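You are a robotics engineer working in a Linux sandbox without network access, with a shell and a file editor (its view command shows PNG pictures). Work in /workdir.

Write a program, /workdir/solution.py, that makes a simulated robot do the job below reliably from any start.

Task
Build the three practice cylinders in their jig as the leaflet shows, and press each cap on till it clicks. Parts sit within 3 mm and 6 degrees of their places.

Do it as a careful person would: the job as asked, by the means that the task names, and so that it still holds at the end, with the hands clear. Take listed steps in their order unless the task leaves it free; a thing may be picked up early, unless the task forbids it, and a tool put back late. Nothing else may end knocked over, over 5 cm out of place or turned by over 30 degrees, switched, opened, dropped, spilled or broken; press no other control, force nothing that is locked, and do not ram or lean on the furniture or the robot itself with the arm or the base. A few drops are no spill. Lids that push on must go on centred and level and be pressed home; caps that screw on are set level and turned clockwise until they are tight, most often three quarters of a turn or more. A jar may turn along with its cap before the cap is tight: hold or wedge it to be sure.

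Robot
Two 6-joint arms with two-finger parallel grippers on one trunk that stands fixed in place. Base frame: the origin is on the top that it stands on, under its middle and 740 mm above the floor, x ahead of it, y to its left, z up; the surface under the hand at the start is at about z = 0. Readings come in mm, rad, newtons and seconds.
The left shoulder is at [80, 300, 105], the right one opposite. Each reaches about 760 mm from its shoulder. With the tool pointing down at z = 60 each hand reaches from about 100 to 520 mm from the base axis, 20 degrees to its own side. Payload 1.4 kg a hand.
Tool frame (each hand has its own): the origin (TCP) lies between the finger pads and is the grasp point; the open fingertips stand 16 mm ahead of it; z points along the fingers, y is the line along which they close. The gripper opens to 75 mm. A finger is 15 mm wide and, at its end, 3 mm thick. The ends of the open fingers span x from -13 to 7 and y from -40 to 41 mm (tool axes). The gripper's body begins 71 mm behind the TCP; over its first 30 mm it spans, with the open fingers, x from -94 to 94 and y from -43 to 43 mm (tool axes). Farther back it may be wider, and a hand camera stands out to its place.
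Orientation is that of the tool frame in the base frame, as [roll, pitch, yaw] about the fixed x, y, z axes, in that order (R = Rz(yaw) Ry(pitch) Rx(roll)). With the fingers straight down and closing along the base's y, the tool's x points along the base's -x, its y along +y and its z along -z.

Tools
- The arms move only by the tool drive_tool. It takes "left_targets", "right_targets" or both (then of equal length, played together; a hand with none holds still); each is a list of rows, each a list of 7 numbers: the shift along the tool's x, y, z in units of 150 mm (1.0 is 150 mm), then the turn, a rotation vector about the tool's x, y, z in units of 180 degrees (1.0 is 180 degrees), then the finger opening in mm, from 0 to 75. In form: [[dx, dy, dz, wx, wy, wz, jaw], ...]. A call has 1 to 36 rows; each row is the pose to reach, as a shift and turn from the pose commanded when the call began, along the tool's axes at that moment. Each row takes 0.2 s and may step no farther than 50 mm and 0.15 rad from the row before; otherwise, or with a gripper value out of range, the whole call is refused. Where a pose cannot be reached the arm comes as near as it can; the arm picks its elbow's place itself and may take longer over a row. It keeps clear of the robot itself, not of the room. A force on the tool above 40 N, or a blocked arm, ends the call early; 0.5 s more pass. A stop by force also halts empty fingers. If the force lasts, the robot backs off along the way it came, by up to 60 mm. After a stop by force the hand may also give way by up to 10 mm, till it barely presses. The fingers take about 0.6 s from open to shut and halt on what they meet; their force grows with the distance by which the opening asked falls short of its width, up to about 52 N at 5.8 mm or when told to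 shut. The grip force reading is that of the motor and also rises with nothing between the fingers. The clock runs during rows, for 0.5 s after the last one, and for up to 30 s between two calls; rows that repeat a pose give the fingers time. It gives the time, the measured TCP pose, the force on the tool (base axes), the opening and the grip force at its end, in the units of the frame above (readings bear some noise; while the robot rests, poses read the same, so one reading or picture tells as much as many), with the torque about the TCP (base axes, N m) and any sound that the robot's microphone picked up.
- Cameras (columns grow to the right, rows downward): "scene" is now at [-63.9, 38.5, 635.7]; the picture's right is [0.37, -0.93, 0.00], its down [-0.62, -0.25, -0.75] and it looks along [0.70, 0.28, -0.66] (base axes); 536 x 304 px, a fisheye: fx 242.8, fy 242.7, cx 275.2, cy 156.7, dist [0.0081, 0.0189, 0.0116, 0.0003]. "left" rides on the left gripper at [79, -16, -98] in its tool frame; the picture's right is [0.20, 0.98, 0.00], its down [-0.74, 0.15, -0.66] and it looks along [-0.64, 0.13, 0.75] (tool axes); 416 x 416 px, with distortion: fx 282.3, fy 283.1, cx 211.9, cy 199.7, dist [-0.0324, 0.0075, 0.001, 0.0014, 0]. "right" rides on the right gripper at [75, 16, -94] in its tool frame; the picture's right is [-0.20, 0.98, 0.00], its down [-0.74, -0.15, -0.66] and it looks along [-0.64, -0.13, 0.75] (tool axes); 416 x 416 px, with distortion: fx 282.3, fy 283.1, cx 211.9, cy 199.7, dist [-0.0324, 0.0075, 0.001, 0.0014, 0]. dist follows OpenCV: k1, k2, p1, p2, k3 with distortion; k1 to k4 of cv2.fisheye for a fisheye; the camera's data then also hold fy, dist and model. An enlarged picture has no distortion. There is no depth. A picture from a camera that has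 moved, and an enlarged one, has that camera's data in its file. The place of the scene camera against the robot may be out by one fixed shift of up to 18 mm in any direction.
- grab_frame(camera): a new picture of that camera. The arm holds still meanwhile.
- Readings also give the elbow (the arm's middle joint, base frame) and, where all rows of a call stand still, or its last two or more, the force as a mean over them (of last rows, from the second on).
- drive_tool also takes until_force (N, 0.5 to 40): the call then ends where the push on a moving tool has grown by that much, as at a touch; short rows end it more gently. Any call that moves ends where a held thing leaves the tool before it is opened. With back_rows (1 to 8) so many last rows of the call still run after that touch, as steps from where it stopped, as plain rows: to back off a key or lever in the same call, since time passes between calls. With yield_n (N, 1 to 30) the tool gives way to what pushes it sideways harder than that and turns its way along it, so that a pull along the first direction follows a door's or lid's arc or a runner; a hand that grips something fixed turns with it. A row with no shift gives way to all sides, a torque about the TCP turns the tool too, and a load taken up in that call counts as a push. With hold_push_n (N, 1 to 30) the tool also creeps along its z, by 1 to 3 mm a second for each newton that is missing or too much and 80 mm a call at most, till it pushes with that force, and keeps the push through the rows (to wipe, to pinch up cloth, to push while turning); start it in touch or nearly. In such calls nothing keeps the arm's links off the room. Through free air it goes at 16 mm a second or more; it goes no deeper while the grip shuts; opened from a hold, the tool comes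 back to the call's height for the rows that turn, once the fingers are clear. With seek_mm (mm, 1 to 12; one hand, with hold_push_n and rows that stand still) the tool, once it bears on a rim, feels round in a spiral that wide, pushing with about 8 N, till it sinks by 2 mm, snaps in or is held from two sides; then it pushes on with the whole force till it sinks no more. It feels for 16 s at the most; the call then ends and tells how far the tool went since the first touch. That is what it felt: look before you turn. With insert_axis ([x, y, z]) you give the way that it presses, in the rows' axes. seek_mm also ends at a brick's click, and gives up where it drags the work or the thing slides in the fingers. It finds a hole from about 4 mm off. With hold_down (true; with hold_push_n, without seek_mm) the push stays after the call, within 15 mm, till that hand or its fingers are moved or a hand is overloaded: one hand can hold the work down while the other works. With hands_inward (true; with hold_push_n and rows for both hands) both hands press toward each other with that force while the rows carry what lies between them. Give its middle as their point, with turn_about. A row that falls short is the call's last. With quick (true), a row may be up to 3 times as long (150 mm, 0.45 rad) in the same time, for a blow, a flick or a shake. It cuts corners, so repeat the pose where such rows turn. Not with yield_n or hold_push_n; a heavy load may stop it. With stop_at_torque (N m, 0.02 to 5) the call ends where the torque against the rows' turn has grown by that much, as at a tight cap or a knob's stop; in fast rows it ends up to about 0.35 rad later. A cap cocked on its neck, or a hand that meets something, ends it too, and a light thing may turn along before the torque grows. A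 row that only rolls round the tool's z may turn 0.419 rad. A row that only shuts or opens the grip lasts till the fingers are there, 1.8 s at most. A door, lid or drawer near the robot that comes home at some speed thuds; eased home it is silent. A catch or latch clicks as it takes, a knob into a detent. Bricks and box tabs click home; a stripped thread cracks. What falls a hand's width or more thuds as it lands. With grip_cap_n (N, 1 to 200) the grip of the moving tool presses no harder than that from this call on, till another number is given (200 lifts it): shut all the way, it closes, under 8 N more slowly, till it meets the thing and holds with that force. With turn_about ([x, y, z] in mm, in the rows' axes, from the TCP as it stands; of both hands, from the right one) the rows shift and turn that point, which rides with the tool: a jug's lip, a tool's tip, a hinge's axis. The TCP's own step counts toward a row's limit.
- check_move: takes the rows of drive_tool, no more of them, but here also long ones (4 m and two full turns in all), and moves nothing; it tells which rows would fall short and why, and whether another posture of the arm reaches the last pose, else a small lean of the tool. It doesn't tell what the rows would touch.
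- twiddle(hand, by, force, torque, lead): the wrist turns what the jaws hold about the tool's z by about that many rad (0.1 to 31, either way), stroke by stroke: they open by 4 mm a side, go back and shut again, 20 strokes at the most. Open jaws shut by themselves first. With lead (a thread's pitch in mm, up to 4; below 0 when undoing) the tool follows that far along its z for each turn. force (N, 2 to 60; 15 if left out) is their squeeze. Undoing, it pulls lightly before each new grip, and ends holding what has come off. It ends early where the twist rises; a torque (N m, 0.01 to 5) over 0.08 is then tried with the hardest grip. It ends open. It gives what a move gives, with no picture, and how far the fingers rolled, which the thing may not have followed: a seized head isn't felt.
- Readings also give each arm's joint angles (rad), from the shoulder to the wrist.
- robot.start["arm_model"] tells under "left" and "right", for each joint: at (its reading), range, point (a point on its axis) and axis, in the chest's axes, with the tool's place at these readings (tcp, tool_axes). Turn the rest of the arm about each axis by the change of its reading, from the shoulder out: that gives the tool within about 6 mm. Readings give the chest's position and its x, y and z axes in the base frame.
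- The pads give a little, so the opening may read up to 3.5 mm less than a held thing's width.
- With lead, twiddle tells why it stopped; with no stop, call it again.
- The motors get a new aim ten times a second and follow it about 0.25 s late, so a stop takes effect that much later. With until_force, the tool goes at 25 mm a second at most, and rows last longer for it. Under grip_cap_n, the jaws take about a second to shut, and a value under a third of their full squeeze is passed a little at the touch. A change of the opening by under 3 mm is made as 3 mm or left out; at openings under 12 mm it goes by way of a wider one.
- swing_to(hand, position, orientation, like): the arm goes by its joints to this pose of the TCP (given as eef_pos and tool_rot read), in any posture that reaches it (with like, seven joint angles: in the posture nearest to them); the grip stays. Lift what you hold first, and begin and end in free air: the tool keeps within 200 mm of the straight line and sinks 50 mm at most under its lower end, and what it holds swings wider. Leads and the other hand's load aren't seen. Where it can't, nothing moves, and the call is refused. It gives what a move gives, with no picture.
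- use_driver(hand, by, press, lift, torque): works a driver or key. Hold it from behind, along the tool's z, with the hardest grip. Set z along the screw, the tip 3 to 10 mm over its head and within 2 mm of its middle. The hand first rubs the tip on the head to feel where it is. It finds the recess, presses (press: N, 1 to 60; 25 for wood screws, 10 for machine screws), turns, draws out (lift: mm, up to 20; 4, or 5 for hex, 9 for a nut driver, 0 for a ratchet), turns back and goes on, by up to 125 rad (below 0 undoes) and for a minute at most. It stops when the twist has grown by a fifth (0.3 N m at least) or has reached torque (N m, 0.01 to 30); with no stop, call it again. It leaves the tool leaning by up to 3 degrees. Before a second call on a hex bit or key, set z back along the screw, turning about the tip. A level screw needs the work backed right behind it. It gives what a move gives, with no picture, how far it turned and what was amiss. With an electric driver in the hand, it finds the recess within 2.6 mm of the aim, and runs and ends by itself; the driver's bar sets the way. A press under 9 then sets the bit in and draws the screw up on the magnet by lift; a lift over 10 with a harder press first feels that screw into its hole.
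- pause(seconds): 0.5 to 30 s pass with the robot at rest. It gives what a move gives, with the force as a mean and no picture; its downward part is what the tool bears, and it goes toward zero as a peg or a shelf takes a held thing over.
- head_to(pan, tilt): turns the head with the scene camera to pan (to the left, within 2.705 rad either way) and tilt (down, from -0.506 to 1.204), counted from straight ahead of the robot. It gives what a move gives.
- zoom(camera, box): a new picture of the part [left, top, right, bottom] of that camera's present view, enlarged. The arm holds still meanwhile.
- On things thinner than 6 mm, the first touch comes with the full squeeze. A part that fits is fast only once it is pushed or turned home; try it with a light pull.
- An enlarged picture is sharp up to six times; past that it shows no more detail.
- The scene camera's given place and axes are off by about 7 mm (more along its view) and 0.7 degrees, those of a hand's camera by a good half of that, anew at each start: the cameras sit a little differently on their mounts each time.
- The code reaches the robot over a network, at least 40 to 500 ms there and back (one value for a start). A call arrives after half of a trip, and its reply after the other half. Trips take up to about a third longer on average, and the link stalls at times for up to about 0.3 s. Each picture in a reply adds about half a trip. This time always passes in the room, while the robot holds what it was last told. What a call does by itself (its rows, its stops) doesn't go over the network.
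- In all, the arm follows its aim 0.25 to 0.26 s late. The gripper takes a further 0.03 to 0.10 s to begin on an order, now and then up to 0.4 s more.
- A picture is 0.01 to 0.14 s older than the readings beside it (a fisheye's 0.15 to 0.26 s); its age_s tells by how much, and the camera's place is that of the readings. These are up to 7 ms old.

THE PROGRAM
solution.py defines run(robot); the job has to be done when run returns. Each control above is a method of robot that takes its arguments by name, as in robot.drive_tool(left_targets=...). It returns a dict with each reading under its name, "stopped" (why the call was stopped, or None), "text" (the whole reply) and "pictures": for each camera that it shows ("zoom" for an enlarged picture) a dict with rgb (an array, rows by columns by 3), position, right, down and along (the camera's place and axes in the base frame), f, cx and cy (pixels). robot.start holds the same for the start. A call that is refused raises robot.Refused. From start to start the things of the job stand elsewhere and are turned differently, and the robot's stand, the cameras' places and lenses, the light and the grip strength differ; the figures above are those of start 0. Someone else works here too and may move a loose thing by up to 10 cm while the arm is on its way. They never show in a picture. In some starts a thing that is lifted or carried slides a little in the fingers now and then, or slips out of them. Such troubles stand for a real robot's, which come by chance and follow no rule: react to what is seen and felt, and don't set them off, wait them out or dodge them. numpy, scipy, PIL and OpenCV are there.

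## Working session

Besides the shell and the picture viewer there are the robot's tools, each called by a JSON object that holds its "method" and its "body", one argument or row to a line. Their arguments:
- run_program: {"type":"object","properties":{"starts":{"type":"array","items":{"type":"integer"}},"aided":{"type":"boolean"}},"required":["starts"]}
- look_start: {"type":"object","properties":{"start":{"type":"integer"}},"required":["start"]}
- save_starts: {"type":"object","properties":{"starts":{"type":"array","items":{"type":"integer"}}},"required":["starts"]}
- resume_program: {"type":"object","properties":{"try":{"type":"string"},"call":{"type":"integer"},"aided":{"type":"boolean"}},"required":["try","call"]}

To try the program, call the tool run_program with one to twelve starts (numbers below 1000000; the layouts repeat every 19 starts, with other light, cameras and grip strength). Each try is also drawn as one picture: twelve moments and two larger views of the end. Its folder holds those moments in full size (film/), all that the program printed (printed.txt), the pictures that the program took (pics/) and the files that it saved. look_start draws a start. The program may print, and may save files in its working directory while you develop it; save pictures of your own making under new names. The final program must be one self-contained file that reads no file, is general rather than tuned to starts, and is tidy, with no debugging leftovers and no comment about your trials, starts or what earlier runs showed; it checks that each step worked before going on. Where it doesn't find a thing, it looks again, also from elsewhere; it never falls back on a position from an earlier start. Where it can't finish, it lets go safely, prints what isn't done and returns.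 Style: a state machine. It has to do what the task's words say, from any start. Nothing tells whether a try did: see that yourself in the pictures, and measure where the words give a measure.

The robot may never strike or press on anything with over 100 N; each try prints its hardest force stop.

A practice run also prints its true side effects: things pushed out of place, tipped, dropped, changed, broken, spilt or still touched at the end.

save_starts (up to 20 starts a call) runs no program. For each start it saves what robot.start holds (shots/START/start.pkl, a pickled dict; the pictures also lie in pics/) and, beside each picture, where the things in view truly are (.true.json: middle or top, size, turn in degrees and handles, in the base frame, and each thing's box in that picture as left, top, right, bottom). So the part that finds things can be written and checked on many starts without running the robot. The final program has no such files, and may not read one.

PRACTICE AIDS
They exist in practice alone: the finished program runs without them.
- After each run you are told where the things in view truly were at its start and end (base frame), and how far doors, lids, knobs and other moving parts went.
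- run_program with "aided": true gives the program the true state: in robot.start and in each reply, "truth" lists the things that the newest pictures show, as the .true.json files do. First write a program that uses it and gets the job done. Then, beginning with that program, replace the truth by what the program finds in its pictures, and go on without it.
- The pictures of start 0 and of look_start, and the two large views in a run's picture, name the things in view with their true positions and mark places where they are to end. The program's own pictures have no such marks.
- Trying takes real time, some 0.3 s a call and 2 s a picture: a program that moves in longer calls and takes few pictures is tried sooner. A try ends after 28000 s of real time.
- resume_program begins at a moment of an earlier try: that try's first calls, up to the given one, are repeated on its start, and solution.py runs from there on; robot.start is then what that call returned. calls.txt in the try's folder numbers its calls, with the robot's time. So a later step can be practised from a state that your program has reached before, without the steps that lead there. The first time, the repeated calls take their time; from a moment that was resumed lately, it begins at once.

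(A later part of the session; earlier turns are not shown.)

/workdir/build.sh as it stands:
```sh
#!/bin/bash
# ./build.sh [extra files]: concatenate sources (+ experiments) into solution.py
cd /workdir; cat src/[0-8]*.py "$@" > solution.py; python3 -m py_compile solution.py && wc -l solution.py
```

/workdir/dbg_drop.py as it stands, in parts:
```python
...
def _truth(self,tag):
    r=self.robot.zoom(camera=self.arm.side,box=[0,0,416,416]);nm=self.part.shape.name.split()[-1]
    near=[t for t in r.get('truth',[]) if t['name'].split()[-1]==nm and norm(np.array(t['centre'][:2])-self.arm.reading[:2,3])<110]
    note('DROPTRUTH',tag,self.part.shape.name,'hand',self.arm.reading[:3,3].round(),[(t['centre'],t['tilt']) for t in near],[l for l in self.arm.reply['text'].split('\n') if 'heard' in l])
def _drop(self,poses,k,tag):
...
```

{"method": "run_program", "body": {
  "starts": [0,1,2,3],
  "aided": true
}}

```text
start 0: the program ran to its end; ended at 1464 s after 1131 calls; force stops 0; side effects: none; picture: runs/024_start0/film.png
truly, at the start (base frame, mm): cylinder housing middle [447.0, -104.0, 13.0], turned -80.0 degrees; small piston middle [137.0, 186.0, 19.0], turned 127.0 degrees; piston spring middle [188.0, -241.0, 6.0], turned 161.0 degrees; cylinder housing middle [318.0, 222.0, 13.0], turned -179.0 degrees; large piston middle [394.0, -183.0, 19.0], turned 141.0 degrees; piston spring middle [409.0, -232.0, 6.0], turned 2.0 degrees; cylinder housing middle [388.0, 175.0, 13.0], turned 95.0 degrees; large piston middle [214.0, 80.0, 19.0], turned 48.0 degrees; piston spring middle [473.0, -208.0, 6.0], turned -165.0 degrees; cylinder cap middle [253.0, -201.0, 7.0], turned -119.0 degrees; cylinder cap middle [156.0, -89.0, 7.0],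 turned 166.0 degrees; cylinder cap middle [240.0, -119.0, 7.0], turned -33.0 degrees; blanking block middle [370.0, -436.0, 14.0], turned -90.0 degrees; seal plate middle [280.0, -434.0, 12.0], turned -90.0 degrees; solenoid valve middle [370.0, -494.0, 26.0], turned -90.0 degrees; valve coil middle [450.0, -500.0, 14.0], turned -90.0 degrees
truly, at the end (base frame, mm): cylinder housing middle [333.0, 30.0, 19.0], turned -127.0 degrees; small piston middle [161.0, 71.0, 8.0], turned 139.0 degrees; cylinder housing middle [333.0, -40.0, 19.0], turned -162.0 degrees; large piston middle [435.0, -149.0, 9.0], turned 57.0 degrees; cylinder housing middle [333.0, -110.0, 19.0], turned 51.0 degrees; large piston middle [333.0, -40.0, 28.0], turned 24.0 degrees; piston spring middle [332.0, -39.0, 21.0], turned -161.0 degrees; cylinder cap middle [227.0, 102.0, 7.0], turned -81.0 degrees; cylinder cap middle [295.0, -57.0, 19.0], turned -118.0 degrees; cylinder cap middle [208.0, 2.0, 7.0], turned -20.0 degrees; seal plate middle [280.0, -434.0, 12.0], turned -90.0 degrees; blanking block middle [370.0, -436.0, 14.0], turned -90.0 degrees; seal plate middle [280.0, -490.0, 12.0], turned -90.0 degrees; solenoid valve middle [370.0, -494.0, 26.0], turned -90.0 degrees; seal plate middle [280.0, -546.0, 12.0], turned -90.0 degrees; solenoid valve middle [370.0, -552.0, 26.0], turned -90.0 degrees
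Trouble in 'carry': forced drop
Trouble in 'carry': forced drop
Done: black housing of the black cylinder
Done: red housing of the red cylinder
Trouble in 'carry': forced drop
Done: silver housing of the silver cylinder
Trouble in 'carry': forced drop
Trouble in 'carry': forced drop
Done: large piston of the red cylinder
Trouble in 'carry': forced drop
Trouble in 'grasp': the small piston does not show plainly
Trouble in 'approach': the small piston is not where it was
Trouble in 'grasp': the small piston does not show plainly
Trouble in 'approach': the small piston is not where it was
Trouble in 'grasp': the small piston does not show plainly
Trouble in 'sweep': no large piston is to be found
Trouble in 'sweep': no large piston is to be found
Trouble in 'sweep': no large piston is to be found
Trouble in 'sweep': no large piston is to be found
Trouble in 'sweep': no large piston is to be found
Trouble in 'carry': forced drop
Done: spring of the red cylinder
Trouble in 'carry': forced drop
Trouble in 'insert': the cap does not go in
Trouble in 'insert': the cap does not go in
Trouble in 'insert': the cap does not go in
Trouble in 'insert': the cap does not go in
Trouble in 'insert': the cap does not go in
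Not done: small piston of the black cylinder
Not done: large piston of the silver cylinder
Not done: spring of the black cylinder
Not done: spring of the silver cylinder
Not done: cap of the black cylinder
Not done: cap of the red cylinder
Not done: cap of the silver cylinder
cpu 388

start 1: the program ran to its end; ended at 1556 s after 896 calls; force stops 0; side effects: none; picture: runs/024_start1/film.png
truly, at the start (base frame, mm): cylinder housing middle [324.0, 235.0, 13.0], turned 109.0 degrees; small piston middle [286.0, 181.0, 19.0], turned 173.0 degrees; cylinder housing middle [404.0, 159.0, 13.0], turned -86.0 degrees; large piston middle [427.0, 96.0, 19.0], turned 112.0 degrees; cylinder housing middle [255.0, 108.0, 13.0], turned 20.0 degrees; large piston middle [151.0, 245.0, 19.0], turned -79.0 degrees; piston spring middle [316.0, -321.0, 6.0], turned 153.0 degrees; cylinder cap middle [265.0, -201.0, 7.0], turned 88.0 degrees; cylinder cap middle [262.0, -59.0, 7.0], turned -50.0 degrees; cylinder cap middle [433.0, -202.0, 7.0], turned -129.0 degrees; blanking block middle [370.0, -436.0, 14.0], turned -90.0 degrees; seal plate middle [280.0, -434.0, 12.0], turned -90.0 degrees; solenoid valve middle [370.0, -494.0, 26.0], turned -90.0 degrees; valve coil middle [450.0, -500.0, 14.0], turned -90.0 degrees; valve coil middle [450.0, -560.0, 14.0], turned -90.0 degrees; seal plate middle [280.0, -546.0, 12.0], turned -90.0 degrees
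truly, at the end (base frame, mm): cylinder housing middle [339.0, 111.0, 20.0], turned -180.0 degrees; small piston middle [286.0, 181.0, 19.0], turned 173.0 degrees; cylinder housing middle [333.0, -40.0, 19.0], turned -70.0 degrees; large piston middle [372.0, -7.0, 15.0], turned 149.0 degrees; cylinder housing middle [213.0, 7.0, 13.0], turned -158.0 degrees; piston spring middle [316.0, -321.0, 6.0], turned 153.0 degrees; cylinder cap middle [265.0, -201.0, 7.0], turned 88.0 degrees; cylinder cap middle [262.0, -59.0, 7.0], turned -50.0 degrees; cylinder cap middle [433.0, -202.0, 7.0], turned -129.0 degrees; seal plate middle [280.0, -434.0, 12.0], turned -90.0 degrees; blanking block middle [370.0, -436.0, 14.0], turned -90.0 degrees; seal plate middle [280.0, -490.0, 12.0], turned -90.0 degrees; solenoid valve middle [370.0, -494.0, 26.0], turned -90.0 degrees; seal plate middle [280.0, -546.0, 12.0], turned -90.0 degrees; solenoid valve middle [370.0, -552.0, 26.0], turned -90.0 degrees; valve coil middle [450.0, -500.0, 14.0], turned -90.0 degrees
Trouble in 'carry': forced drop
Trouble in 'carry': forced drop
Done: red housing of the red cylinder
Trouble in 'carry': forced drop
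Trouble in 'sweep': no black housing is to be found
Trouble in 'sweep': no black housing is to be found
Trouble in 'sweep': no black housing is to be found
Trouble in 'sweep': no black housing is to be found
Trouble in 'sweep': no black housing is to be found
Trouble in 'sweep': no silver housing is to be found
Trouble in 'sweep': no silver housing is to be found
Trouble in 'sweep': no silver housing is to be found
Trouble in 'sweep': no silver housing is to be found
Trouble in 'sweep': no silver housing is to be found
Trouble in 'carry': forced drop
Done: large piston of the red cylinder
Trouble in 'grasp': the spring does not show plainly
Trouble in 'grasp': the spring does not show plainly
Trouble in 'grasp': the spring does not show plainly
Trouble in 'grasp': the spring does not show plainly
Trouble in 'grasp': the spring does not show plainly
Trouble in 'grasp': the spring does not show plainly
Not done: black housing of the black cylinder
Not done: silver housing of the silver cylinder
Not done: small piston of the black cylinder
Not done: large piston of the silver cylinder
Not done: spring of the black cylinder
Not done: spring of the red cylinder
Not done: spring of the silver cylinder
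Not done: cap of the black cylinder
Not done: cap of the red cylinder
Not done: cap of the silver cylinder
cpu 449

start 2: the program ran to its end; ended at 1240 s after 753 calls; force stops 3, the hardest at 44 N; side effects: none; picture: runs/024_start2/film.png
truly, at the start (base frame, mm): cylinder housing middle [468.0, 105.0, 13.0], turned -28.0 degrees; small piston middle [347.0, 136.0, 19.0], turned 104.0 degrees; piston spring middle [497.0, -332.0, 6.0], turned -37.0 degrees; cylinder housing middle [152.0, 10.0, 13.0], turned 58.0 degrees; large piston middle [430.0, -34.0, 19.0], turned -15.0 degrees; cylinder housing middle [149.0, -183.0, 13.0], turned 123.0 degrees; large piston middle [480.0, 4.0, 19.0], turned 49.0 degrees; piston spring middle [405.0, -242.0, 6.0], turned -27.0 degrees; cylinder cap middle [478.0, -181.0, 7.0], turned -86.0 degrees; cylinder cap middle [265.0, -137.0, 7.0], turned 126.0 degrees; cylinder cap middle [225.0, -343.0, 7.0], turned 36.0 degrees; cylinder leaflet middle [661.0, -264.0, 133.0], turned -90.0 degrees; seal plate middle [280.0, -590.0, 12.0], turned -90.0 degrees; solenoid valve middle [370.0, -652.0, 26.0], turned -90.0 degrees; seal plate middle [280.0, -646.0, 12.0], turned -90.0 degrees; solenoid valve middle [370.0, -710.0, 26.0], turned -90.0 degrees
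truly, at the end (base frame, mm): cylinder housing middle [442.0, 14.0, 13.0], turned -104.0 degrees; small piston middle [347.0, 136.0, 19.0], turned 104.0 degrees; cylinder housing middle [318.0, -134.0, 25.0], turned -25.0 degrees; cylinder housing middle [334.0, -210.0, 19.0], turned 94.0 degrees; cylinder cap middle [478.0, -181.0, 7.0], turned -86.0 degrees; cylinder cap middle [265.0, -137.0, 7.0], turned 126.0 degrees; cylinder cap middle [333.0, -210.0, 39.0], turned -59.0 degrees; seal plate middle [280.0, -534.0, 12.0], turned -90.0 degrees; blanking block middle [370.0, -536.0, 14.0], turned -90.0 degrees; seal plate middle [280.0, -590.0, 12.0], turned -90.0 degrees; solenoid valve middle [370.0, -594.0, 26.0], turned -90.0 degrees; seal plate middle [280.0, -646.0, 12.0], turned -90.0 degrees; valve coil middle [450.0, -600.0, 14.0], turned -90.0 degrees
Trouble in 'grasp': the red housing does not show plainly
Trouble in 'carry': forced drop
Done: silver housing of the silver cylinder
Trouble in 'carry': forced drop
Trouble in 'carry': forced drop
Trouble in 'grasp': the black housing does not show plainly
Trouble in 'grasp': the black housing does not show plainly
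Trouble in 'grasp': the black housing does not show plainly
Trouble in 'grasp': the black housing does not show plainly
Trouble in 'grasp': the black housing does not show plainly
Trouble in 'sweep': no red housing is to be found
Trouble in 'sweep': no red housing is to be found
Trouble in 'sweep': no red housing is to be found
Trouble in 'sweep': no red housing is to be found
Trouble in 'carry': forced drop
Done: large piston of the silver cylinder
Trouble in 'carry': forced drop
Done: spring of the silver cylinder
Trouble in 'carry': forced drop
Trouble in 'press': the cap does not click
Not done: black housing of the black cylinder
Not done: red housing of the red cylinder
Not done: small piston of the black cylinder
Not done: large piston of the red cylinder
Not done: spring of the black cylinder
Not done: spring of the red cylinder
Not done: cap of the black cylinder
Not done: cap of the red cylinder
Not done: cap of the silver cylinder
cpu 276

start 3: the program ran to its end; ended at 958 s after 673 calls; force stops 0; side effects: none; picture: runs/024_start3/film.png
truly, at the start (base frame, mm): cylinder housing middle [455.0, 162.0, 13.0], turned -173.0 degrees; small piston middle [256.0, -120.0, 19.0], turned 103.0 degrees; cylinder housing middle [424.0, -46.0, 13.0], turned 93.0 degrees; large piston middle [267.0, 109.0, 19.0], turned -18.0 degrees; cylinder housing middle [170.0, 197.0, 13.0], turned 91.0 degrees; large piston middle [120.0, 131.0, 19.0], turned 103.0 degrees; cylinder cap middle [440.0, -257.0, 7.0], turned -96.0 degrees; cylinder cap middle [467.0, -164.0, 7.0], turned 174.0 degrees; cylinder cap middle [315.0, -285.0, 7.0], turned 55.0 degrees; blanking block middle [370.0, -436.0, 14.0], turned -90.0 degrees; seal plate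 middle [280.0, -434.0, 12.0], turned -90.0 degrees; solenoid valve middle [370.0, -494.0, 26.0], turned -90.0 degrees; valve coil middle [450.0, -500.0, 14.0], turned -90.0 degrees; valve coil middle [450.0, -560.0, 14.0], turned -90.0 degrees; seal plate middle [280.0, -602.0, 12.0], turned -90.0 degrees; cylinder leaflet middle [644.0, -33.0, 133.0], turned -91.0 degrees
truly, at the end (base frame, mm): cylinder housing middle [333.0, 30.0, 19.0], turned -135.0 degrees; small piston middle [299.0, -29.0, 20.0], turned -147.0 degrees; cylinder housing middle [333.0, -40.0, 19.0], turned 65.0 degrees; large piston middle [298.0, 44.0, 31.0], turned 1.0 degrees; cylinder housing middle [333.0, -110.0, 19.0], turned 15.0 degrees; large piston middle [333.0, -40.0, 28.0], turned 148.0 degrees; cylinder cap middle [440.0, -257.0, 7.0], turned -96.0 degrees; cylinder cap middle [467.0, -164.0, 7.0], turned 174.0 degrees; cylinder cap middle [333.0, -40.0, 34.0], turned 54.0 degrees; seal plate middle [280.0, -434.0, 12.0], turned -90.0 degrees; blanking block middle [370.0, -436.0, 14.0], turned -90.0 degrees; seal plate middle [280.0, -490.0, 12.0], turned -90.0 degrees; solenoid valve middle [370.0, -494.0, 26.0], turned -90.0 degrees; seal plate middle [280.0, -546.0, 12.0], turned -90.0 degrees; solenoid valve middle [370.0, -552.0, 26.0], turned -90.0 degrees; valve coil middle [450.0, -500.0, 14.0], turned -90.0 degrees
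Trouble in 'carry': forced drop
Done: black housing of the black cylinder
Trouble in 'carry': forced drop
Done: red housing of the red cylinder
Trouble in 'carry': the right arm stopped: stopped in row 4 (right hand): the held thing left the tool; the commanded pose is now the measured one
Done: silver housing of the silver cylinder
Trouble in 'carry': forced drop
Done: large piston of the red cylinder
Trouble in 'approach': the small piston is not where it was
Trouble in 'carry': forced drop
Trouble in 'grasp': the small piston does not show plainly
Trouble in 'grasp': the small piston does not show plainly
Trouble in 'grasp': the small piston does not show plainly
Trouble in 'approach': the large piston is not where it was
Trouble in 'approach': the small piston is not where it was
Trouble in 'approach': the large piston is not where it was
Trouble in 'sweep': no large piston is to be found
Trouble in 'approach': the large piston is not where it was
Trouble in 'sweep': no large piston is to be found
Trouble in 'approach': the large piston is not where it was
Trouble in 'carry': forced drop
Done: spring of the red cylinder
Trouble in 'carry': forced drop
Done: cap of the red cylinder
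Not done: small piston of the black cylinder
Not done: large piston of the silver cylinder
Not done: spring of the black cylinder
Not done: spring of the silver cylinder
Not done: cap of the black cylinder
Not done: cap of the silver cylinder
cpu 290
```

```bash
cd /workdir && grep -h DROPTRUTH runs/024*/notes.txt | sed 's/DROPTRUTH//; s/\.0//g' | cut -c1-150
```

```text
[47]  way red housing hand [349.  88.  88.] [([341, 153, 13], 0), ([388, 175, 13], 0)] []
[73]  way black housing hand [377. -11.  89.] [([425, -68, 13], 0)] []
[159]  way silver housing hand [371. -18.  89.] [([333, 30, 19], 0), ([332, -40, 19], 0), ([388, 60, 13], 0)] []
[211]  way large piston hand [ 331. -110.  101.] [] []
[238]  way large piston hand [281.   2. 106.] [([235, 24, 19], 0)] []
[297]  way small piston hand [271.  59. 105.] [] []
[985]  way spring hand [332. -40.  82.] [([343, -50, 38], 12)] []
[1046]  way cap hand [328. -43.  90.] [([307, -49, 30], 64)] []
[50]  way black housing hand [330.  29.  89.] [([339, 111, 20], 90), ([255, 108, 13], 0)] []
[79]  lift red housing hand [404. 159.  88.] [([339, 111, 20], 90), ([412, 149, 13], 0)] []
[145]  way silver housing hand [304.   6.  99.] [([333, -40, 19], 0), ([213, 7, 13], 180)] []
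[1369]  way large piston hand [332. -42. 104.] [([372, -7, 15], 81)] []
[60]  lift silver housing hand [ 160. -156.   91.] [([177, -161, 13], 0)] []
[117]  way red housing hand [ 321. -137.   95.] [([318, -134, 25], 0), ([333, -210, 19], 0)] []
[144]  way black housing hand [327. -66.  93.] [([318, -134, 25], 0)] []
[1024]  way large piston hand [ 397. -105.  106.] [([420, -52, 19], 0)] []
[1087]  way spring hand [ 310. -154.   86.] [] []
[1149]  way cap hand [ 335. -212.   86.] [([265, -137, 7], 0)] []
[46]  way black housing hand [375.  69.  90.] [([439, 137, 13], 0)] []
[100]  lift red housing hand [427. -47.  89.] [([424, -47, 13], 0)] []
[208]  way large piston hand [307.  11. 103.] [([298, 44, 31], 0)] []
[286]  way small piston hand [322.  23. 108.] [([299, -29, 20], 99), ([298, 44, 31], 0), ([332, -40, 28], 0)] []
[848]  way spring hand [361. -62.  83.] [([462, -106, 6], 0), ([398, -105, 6], 0)] []
[905]  lift cap hand [ 317. -285.   83.] [([320, -286, 7], 0)] []
```

```bash
cd /workdir && n=$(grep -n "left the tool" runs/024_start3/notes.txt | head -1 | cut -d: -f1); sed -n "$((n-5)),$((n+1))p" runs/024_start3/notes.txt | cut -c1-170; sed -i 's/^PHASES=.*/PHASES=[0]/' dbg_drop.py; ./build.sh dbg.py dbg_drop.py
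```

```text
[139]  locate grasp #52 silver housing sup 0.93 cl 0.72 210 d [-1.8 -1.4  2.4] tilt [-1.9 -1.5] silver
[141]    mv grasp/move 2 err [-2.1  0.5 -2.3] F [2.7 7.3 0.2] w 57.90  
[141]  locate grasp #53 silver housing sup 0.97 cl 0.77 188 d [-0.5  0.9  0.8] tilt [-0.6 -0.5] silver
[143]    mv grasp/lower 5 err [-0.3 -0.4 -1.7] F [1.1 3.5 0.9] w 57.90  
[144]    mv grasp/grip 1 err [ 0.7 -0.4  2.5] F [-0.8 -5.2 -1.8] w 38.10  
[146]    mv carry_/move 4 err [0.8 1.1 0.9] F [-0.2 -6.1 -2.4] w 0.00 stopped in row 4 (right hand): the held thing left the tool; the commanded pose is now the measured 
[146] SURVEY
1691 solution.py
```

{"method": "run_program", "body": {
  "starts": [4,5,6,7],
  "aided": true
}}

```text
start 4: the program ran to its end; ended at 1332 s after 864 calls; force stops 0; side effects: none; picture: runs/025_start4/film.png
truly, at the start (base frame, mm): cylinder housing middle [402.0, -21.0, 13.0], turned 144.0 degrees; small piston middle [218.0, 84.0, 19.0], turned 175.0 degrees; piston spring middle [400.0, -132.0, 6.0], turned 62.0 degrees; cylinder housing middle [234.0, -57.0, 13.0], turned 12.0 degrees; large piston middle [216.0, 182.0, 19.0], turned -37.0 degrees; cylinder housing middle [357.0, 113.0, 13.0], turned 158.0 degrees; large piston middle [496.0, 66.0, 19.0], turned 41.0 degrees; piston spring middle [460.0, -317.0, 6.0], turned -10.0 degrees; cylinder cap middle [477.0, -145.0, 7.0], turned 129.0 degrees; cylinder cap middle [281.0, -247.0, 7.0], turned 127.0 degrees; cylinder cap middle [451.0, -243.0, 7.0], turned -103.0 degrees; blanking block middle [370.0, -486.0, 14.0], turned -90.0 degrees; valve coil middle [450.0, -550.0, 14.0], turned -90.0 degrees; cylinder leaflet middle [664.0, -118.0, 133.0],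 turned -88.0 degrees; seal plate middle [280.0, -596.0, 12.0], turned -90.0 degrees; solenoid valve middle [370.0, -660.0, 26.0], turned -90.0 degrees
truly, at the end (base frame, mm): cylinder housing middle [333.0, -20.0, 19.0], turned 115.0 degrees; cylinder housing middle [333.0, -90.0, 19.0], turned -46.0 degrees; large piston middle [333.0, -89.0, 28.0], turned -36.0 degrees; cylinder housing middle [333.0, -160.0, 19.0], turned 99.0 degrees; large piston middle [543.0, 87.0, 9.0], turned 144.0 degrees; cylinder cap middle [477.0, -145.0, 7.0], turned 129.0 degrees; cylinder cap middle [333.0, -20.0, 34.0], turned 108.0 degrees; cylinder cap middle [333.0, -90.0, 34.0], turned -119.0 degrees; seal plate middle [280.0, -484.0, 12.0], turned -90.0 degrees; blanking block middle [370.0, -486.0, 14.0], turned -90.0 degrees; seal plate middle [280.0, -540.0, 12.0], turned -90.0 degrees; solenoid valve middle [370.0, -544.0, 26.0], turned -90.0 degrees; seal plate middle [280.0, -596.0, 12.0], turned -90.0 degrees; solenoid valve middle [370.0, -602.0, 26.0], turned -90.0 degrees; valve coil middle [450.0, -550.0, 14.0], turned -90.0 degrees; seal plate middle [280.0, -652.0, 12.0], turned -90.0 degrees
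Trouble in 'carry': forced drop
Done: red housing of the red cylinder
Trouble in 'carry': forced drop
Done: black housing of the black cylinder
Trouble in 'carry': forced drop
Done: silver housing of the silver cylinder
Trouble in 'carry': forced drop
Done: small piston of the black cylinder
Trouble in 'carry': forced drop
Done: large piston of the red cylinder
Trouble in 'sweep': no large piston is to be found
Trouble in 'sweep': no large piston is to be found
Trouble in 'sweep': no large piston is to be found
Trouble in 'sweep': no large piston is to be found
Trouble in 'sweep': no large piston is to be found
Trouble in 'sweep': no large piston is to be found
Trouble in 'carry': forced drop
Trouble in 'carry': forced drop
Done: spring of the red cylinder
Done: spring of the black cylinder
Trouble in 'carry': forced drop
Trouble in 'carry': forced drop
Done: cap of the black cylinder
Done: cap of the red cylinder
Not done: large piston of the silver cylinder
Not done: spring of the silver cylinder
Not done: cap of the silver cylinder
cpu 443

start 5: the program ran to its end; ended at 1056 s after 712 calls; force stops 0; side effects: none; picture: runs/025_start5/film.png
truly, at the start (base frame, mm): cylinder housing middle [403.0, -36.0, 13.0], turned 117.0 degrees; small piston middle [402.0, 251.0, 19.0], turned 92.0 degrees; cylinder housing middle [252.0, 120.0, 13.0], turned -21.0 degrees; large piston middle [156.0, 211.0, 19.0], turned 126.0 degrees; cylinder housing middle [417.0, 130.0, 13.0], turned -90.0 degrees; large piston middle [172.0, 31.0, 19.0], turned 155.0 degrees; cylinder cap middle [289.0, -289.0, 7.0], turned -26.0 degrees; cylinder cap middle [483.0, -94.0, 7.0], turned -83.0 degrees; cylinder cap middle [94.0, -123.0, 7.0], turned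 -97.0 degrees; blanking block middle [370.0, -436.0, 14.0], turned -90.0 degrees; seal plate middle [280.0, -434.0, 12.0], turned -90.0 degrees; solenoid valve middle [370.0, -494.0, 26.0], turned -90.0 degrees; valve coil middle [450.0, -500.0, 14.0], turned -90.0 degrees; seal plate middle [280.0, -602.0, 12.0], turned -90.0 degrees; cylinder leaflet middle [644.0, -35.0, 133.0], turned -85.0 degrees
truly, at the end (base frame, mm): cylinder housing middle [333.0, 30.0, 19.0], turned 87.0 degrees; small piston middle [403.0, 204.0, 8.0], turned -134.0 degrees; cylinder housing middle [333.0, -40.0, 19.0], turned 23.0 degrees; large piston middle [333.0, -40.0, 28.0], turned 141.0 degrees; cylinder housing middle [333.0, -110.0, 19.0], turned -59.0 degrees; large piston middle [211.0, 32.0, 9.0], turned 63.0 degrees; cylinder cap middle [333.0, -40.0, 34.0], turned -26.0 degrees; cylinder cap middle [483.0, -94.0, 7.0], turned -83.0 degrees; cylinder cap middle [94.0, -123.0, 7.0], turned -97.0 degrees; seal plate middle [280.0, -434.0, 12.0], turned -90.0 degrees; blanking block middle [370.0, -436.0, 14.0], turned -90.0 degrees; seal plate middle [280.0, -490.0, 12.0], turned -90.0 degrees; solenoid valve middle [370.0, -494.0, 26.0], turned -90.0 degrees; seal plate middle [280.0, -546.0, 12.0], turned -90.0 degrees; solenoid valve middle [370.0, -552.0, 26.0], turned -90.0 degrees; valve coil middle [450.0, -500.0, 14.0], turned -90.0 degrees
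Trouble in 'carry': forced drop
Done: red housing of the red cylinder
Trouble in 'carry': forced drop
Done: black housing of the black cylinder
Trouble in 'carry': forced drop
Done: silver housing of the silver cylinder
Trouble in 'carry': forced drop
Trouble in 'carry': forced drop
Trouble in 'carry': forced drop
Trouble in 'approach': the small piston is not where it was
Trouble in 'approach': the small piston is not where it was
Done: large piston of the red cylinder
Trouble in 'grasp': the small piston does not show plainly
Trouble in 'grasp': the small piston does not show plainly
Trouble in 'approach': the small piston is not where it was
Trouble in 'sweep': no large piston is to be found
Trouble in 'approach': the large piston is not where it was
Trouble in 'sweep': no large piston is to be found
Trouble in 'sweep': no large piston is to be found
Trouble in 'sweep': no large piston is to be found
Trouble in 'carry': forced drop
Done: spring of the red cylinder
Trouble in 'carry': forced drop
Done: cap of the red cylinder
Not done: small piston of the black cylinder
Not done: large piston of the silver cylinder
Not done: spring of the black cylinder
Not done: spring of the silver cylinder
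Not done: cap of the black cylinder
Not done: cap of the silver cylinder
cpu 415

start 6: the program ran to its end; ended at 2027 s after 1073 calls; force stops 0; side effects: none; picture: runs/025_start6/film.png
truly, at the start (base frame, mm): cylinder housing middle [427.0, -67.0, 13.0], turned 3.0 degrees; small piston middle [403.0, 64.0, 19.0], turned -16.0 degrees; piston spring middle [485.0, -332.0, 6.0], turned -29.0 degrees; cylinder housing middle [379.0, -296.0, 13.0], turned -58.0 degrees; large piston middle [163.0, -56.0, 19.0], turned -179.0 degrees; cylinder housing middle [382.0, 206.0, 13.0], turned -115.0 degrees; large piston middle [481.0, 65.0, 19.0], turned -52.0 degrees; cylinder cap middle [223.0, -146.0, 7.0], turned 156.0 degrees; cylinder cap middle [224.0, -249.0, 7.0], turned 167.0 degrees; cylinder cap middle [201.0, -460.0, 7.0], turned 155.0 degrees; seal plate middle [280.0, -534.0, 12.0], turned -90.0 degrees; cylinder leaflet middle [671.0, -148.0, 133.0], turned -90.0 degrees; solenoid valve middle [370.0, -594.0, 26.0], turned -90.0 degrees; seal plate middle [280.0, -590.0, 12.0], turned -90.0 degrees; solenoid valve middle [370.0, -652.0, 26.0], turned -90.0 degrees; seal plate middle [280.0, -646.0, 12.0], turned -90.0 degrees
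truly, at the end (base frame, mm): cylinder housing middle [332.0, -70.0, 19.0], turned -25.0 degrees; small piston middle [332.0, -70.0, 28.0], turned -14.0 degrees; cylinder housing middle [332.0, -140.0, 19.0], turned -57.0 degrees; large piston middle [222.0, -39.0, 9.0], turned 51.0 degrees; cylinder housing middle [333.0, -211.0, 19.0], turned 139.0 degrees; large piston middle [450.0, 26.0, 9.0], turned -38.0 degrees; cylinder cap middle [332.0, -70.0, 34.0], turned 109.0 degrees; cylinder cap middle [224.0, -249.0, 7.0], turned 167.0 degrees; cylinder cap middle [201.0, -460.0, 7.0], turned 155.0 degrees; seal plate middle [280.0, -534.0, 12.0], turned -90.0 degrees; blanking block middle [370.0, -536.0, 14.0], turned -90.0 degrees; seal plate middle [280.0, -590.0, 12.0], turned -90.0 degrees; solenoid valve middle [370.0, -594.0, 26.0], turned -90.0 degrees; seal plate middle [280.0, -646.0, 12.0], turned -90.0 degrees; valve coil middle [450.0, -600.0, 14.0], turned -90.0 degrees; solenoid valve middle [370.0, -652.0, 26.0], turned -90.0 degrees
Trouble in 'carry': forced drop
Done: red housing of the red cylinder
Trouble in 'carry': forced drop
Done: black housing of the black cylinder
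Trouble in 'carry': forced drop
Done: silver housing of the silver cylinder
Trouble in 'carry': forced drop
Trouble in 'carry': forced drop
Trouble in 'approach': the small piston is not where it was
Done: small piston of the black cylinder
Trouble in 'carry': forced drop
Trouble in 'sweep': no large piston is to be found
Trouble in 'sweep': no large piston is to be found
Trouble in 'sweep': no large piston is to be found
Trouble in 'sweep': no large piston is to be found
Trouble in 'sweep': no large piston is to be found
Trouble in 'sweep': no large piston is to be found
Trouble in 'sweep': no large piston is to be found
Trouble in 'sweep': no large piston is to be found
Trouble in 'sweep': no large piston is to be found
Trouble in 'sweep': no large piston is to be found
Trouble in 'carry': forced drop
Done: spring of the black cylinder
Trouble in 'carry': forced drop
Done: cap of the black cylinder
Not done: large piston of the red cylinder
Not done: large piston of the silver cylinder
Not done: spring of the red cylinder
Not done: spring of the silver cylinder
Not done: cap of the red cylinder
Not done: cap of the silver cylinder
cpu 564

start 7: the program ran to its end; ended at 1454 s after 828 calls; force stops 0; side effects: none; picture: runs/025_start7/film.png
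truly, at the start (base frame, mm): cylinder housing middle [265.0, 218.0, 13.0], turned -10.0 degrees; small piston middle [181.0, 17.0, 19.0], turned 5.0 degrees; cylinder housing middle [413.0, 136.0, 13.0], turned -90.0 degrees; large piston middle [208.0, 62.0, 19.0], turned -39.0 degrees; cylinder housing middle [558.0, 282.0, 13.0], turned -146.0 degrees; large piston middle [481.0, 234.0, 19.0], turned -98.0 degrees; cylinder cap middle [324.0, -160.0, 7.0], turned 5.0 degrees; cylinder cap middle [250.0, -60.0, 7.0], turned 165.0 degrees; cylinder cap middle [158.0, -219.0, 7.0], turned -68.0 degrees; blanking block middle [370.0, -336.0, 14.0], turned -90.0 degrees; solenoid valve middle [370.0, -394.0, 26.0], turned -90.0 degrees; valve coil middle [450.0, -400.0, 14.0], turned -90.0 degrees; seal plate middle [280.0, -334.0, 12.0], turned -90.0 degrees; seal plate middle [280.0, -390.0, 12.0], turned -90.0 degrees; solenoid valve middle [370.0, -452.0, 26.0], turned -90.0 degrees; valve coil middle [450.0, -460.0, 14.0], turned -90.0 degrees
truly, at the end (base frame, mm): cylinder housing middle [332.0, 130.0, 19.0], turned 37.0 degrees; small piston middle [193.0, 30.0, 8.0], turned -27.0 degrees; cylinder housing middle [333.0, 60.0, 19.0], turned -61.0 degrees; large piston middle [173.0, 54.0, 9.0], turned -115.0 degrees; cylinder housing middle [333.0, -10.0, 19.0], turned -146.0 degrees; large piston middle [497.0, 189.0, 9.0], turned 171.0 degrees; cylinder cap middle [324.0, -160.0, 7.0], turned 5.0 degrees; cylinder cap middle [250.0, -60.0, 7.0], turned 165.0 degrees; cylinder cap middle [158.0, -219.0, 7.0], turned -68.0 degrees; seal plate middle [280.0, -390.0, 12.0], turned -90.0 degrees; seal plate middle [280.0, -334.0, 12.0], turned -90.0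 degrees; solenoid valve middle [370.0, -394.0, 26.0], turned -90.0 degrees; blanking block middle [370.0, -336.0, 14.0], turned -90.0 degrees; seal plate middle [280.0, -446.0, 12.0], turned -90.0 degrees; solenoid valve middle [370.0, -452.0, 26.0], turned -90.0 degrees; seal plate middle [280.0, -502.0, 12.0], turned -90.0 degrees
Trouble in 'carry': forced drop
Done: red housing of the red cylinder
Trouble in 'carry': forced drop
Done: black housing of the black cylinder
Trouble in 'carry': forced drop
Done: silver housing of the silver cylinder
Trouble in 'carry': forced drop
Trouble in 'carry': forced drop
Trouble in 'carry': forced drop
Trouble in 'approach': the large piston is not where it was
Trouble in 'approach': the small piston is not where it was
Trouble in 'grasp': the small piston does not show plainly
Trouble in 'grasp': the small piston does not show plainly
Trouble in 'grasp': the small piston does not show plainly
Trouble in 'grasp': the small piston does not show plainly
Trouble in 'sweep': no large piston is to be found
Trouble in 'sweep': no large piston is to be found
Trouble in 'sweep': no large piston is to be found
Trouble in 'sweep': no large piston is to be found
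Trouble in 'sweep': no large piston is to be found
Trouble in 'approach': the large piston is not where it was
Trouble in 'sweep': no large piston is to be found
Trouble in 'sweep': no large piston is to be found
Trouble in 'grasp': the large piston does not show plainly
Not done: small piston of the black cylinder
Not done: large piston of the red cylinder
Not done: large piston of the silver cylinder
Not done: spring of the black cylinder
Not done: spring of the red cylinder
Not done: spring of the silver cylinder
Not done: cap of the black cylinder
Not done: cap of the red cylinder
Not done: cap of the silver cylinder
cpu 515
```

```bash
cd /workdir && grep -E "=====.*spring|locate grasp.*spring" runs/024_start1/notes.txt | head -6 | cut -c1-170; grep -E "=====.*black hous|locate grasp.*black hous" runs/024_start2/notes.txt | tail -3 | cut -c1-170; grep -E "=====.*red hous|locate grasp.*red hous" runs/024_start2/notes.txt | head -4 | cut -c1-170; cat dev/show.py dev/lib.py
```

```text
[1410] ===== spring of the red cylinder [ 463.2 -505.5] right [ 10.  -30.1  -0.1] 0.00 cost 0.02 spot None
[1422]  locate grasp #375 spring sup 0.33 cl 0.22 243 d [ 4.7 -8.  -6.5] tilt [ 2.6 -1.8] brass
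[1428] ===== spring of the red cylinder [ 462.8 -506.1] right [ 10.  -30.1  -0.1] 0.00 cost 0.02 spot None
[1448]  locate grasp #385 spring sup 0.29 cl 0.20 262 d [ 2.8 -5.  -6.4] tilt [ 2.5 -5.3] brass
[1453] ===== spring of the red cylinder [ 462.1 -507.2] right [ 10.  -30.1  -0.1] 0.00 cost 0.02 spot None
[1474]  locate grasp #395 spring sup 0.37 cl 0.19 207 d [ 5.3 -3.8 -6.1] tilt [ 0.7 -0.7] brass
[249]  locate grasp #99 black housing sup 0.53 cl 0.27 205 d [ 0.6  0.8 -0.1] tilt [0.4 0.1] black
[254] ===== black housing of the black cylinder [451.8  -5.2] left [ 20.  -30.7  -0.7] 0.00 cost 4.29 spot None
[267]  locate grasp #109 black housing sup 0.51 cl 0.26 205 d [ 0.5  0.6 -0.1] tilt [ 0.4 -0. ] black
[23] ===== red housing of the red cylinder [162.9  -3.6] right [10.  74.3 -0.7] 0.00 cost 3.77 spot None
[32]  locate grasp #10 red housing sup 0.09 cl 0.05 212 d [ 0.1 -1.   0.1] tilt [0.  0.7] silver
[96] ===== red housing of the red cylinder [115.3 -69.6] right [ 10.  104.3  -0.7] 0.00 cost 3.88 spot None
[104]  locate grasp #42 red housing sup 1.00 cl 0.74 213 d [-0.4 -0.4  1.1] tilt [ 0.7 -0.9] red
from lib import *
import os
SH={s.name:s for s in (BLACK_HOUSING,RED_HOUSING,SILVER_HOUSING,SMALL_PISTON,LARGE_PISTON,SPRING,CAP,JIG,COIL)}
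def rundir(n): return sorted(glob.glob('/workdir/runs/*'))[-1] if n=='last' else sorted(glob.glob(f'/workdir/runs/*_start{n}'))[-1]
def load(e):
    tag,rgb,f,c,cam,cov,items,oth=e
    if isinstance(rgb,bytes): rgb=cv2.imdecode(np.frombuffer(rgb,np.uint8),1)
    if isinstance(cov,bytes): cov=cv2.imdecode(np.frombuffer(cov,np.uint8),0)
    v=View(dict(rgb=rgb,f=f,cx=c[0],cy=c[1]),cam);v.covered=cov
    return tag,v,[(SH[n],T) for n,T in items],[(SH[n],T) for n,T in oth]
if __name__=='__main__':
    log=pickle.load(open(rundir(sys.argv[1])+'/log.pkl','rb'));sel=sys.argv[2].split(',');ims=[]
    for i,e in enumerate(log):
        if e[0] in sel or str(i) in sel or any('-' in s and int(s.split('-')[0])<=i<=int(s.split('-')[1]) for s in sel):
            tag,v,items,oth=load(e);ims.append(draw(v,[] if len(sys.argv)>5 else items,oth,f'{i} {tag}'))
    mont(ims,'/workdir/pics/m.png',int(sys.argv[3]) if len(sys.argv)>3 else 4,int(sys.argv[4]) if len(sys.argv)>4 else None)
import glob,sys,pickle,time
for _f in sorted(glob.glob('/workdir/src/[0-8]*.py')): exec(compile(open(_f).read(),_f,'exec'))
sys.path.append('/workdir');from mont import mont
np.set_printoptions(precision=2,suppress=True,linewidth=170)
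def toolT(r,s): return pose(Rotation.from_euler('xyz',r[s+'_tool_rot']).as_matrix(),r[s+'_eef_pos'])
def draw(view,items,others=(),text=None,k=1):
    im=np.clip(view.rgb[...,::-1],0,255).astype(np.uint8).copy()
    im[view.covered>0]=im[view.covered>0]*0.8+np.array([30,0,30])
    im=cv2.resize(im,None,fx=k,fy=k)
    for n,(shape,T) in enumerate(items):
        P,_=view.outline(shape,T,False,[o for o in others if o[1] is not T]);u=view.project(P);u=u[view.cells(u)[1]]
        for q in u: cv2.circle(im,tuple(np.rint(((q+.5)*k-.5)*8).astype(int)),8,[(0,255,0),(0,255,255),(255,0,255),(255,255,0)][n%4],-1,cv2.LINE_AA,3)
    if text: cv2.putText(im,text,(3,im.shape[0]-8),0,0.45,(0,255,255),1)
    return im
```

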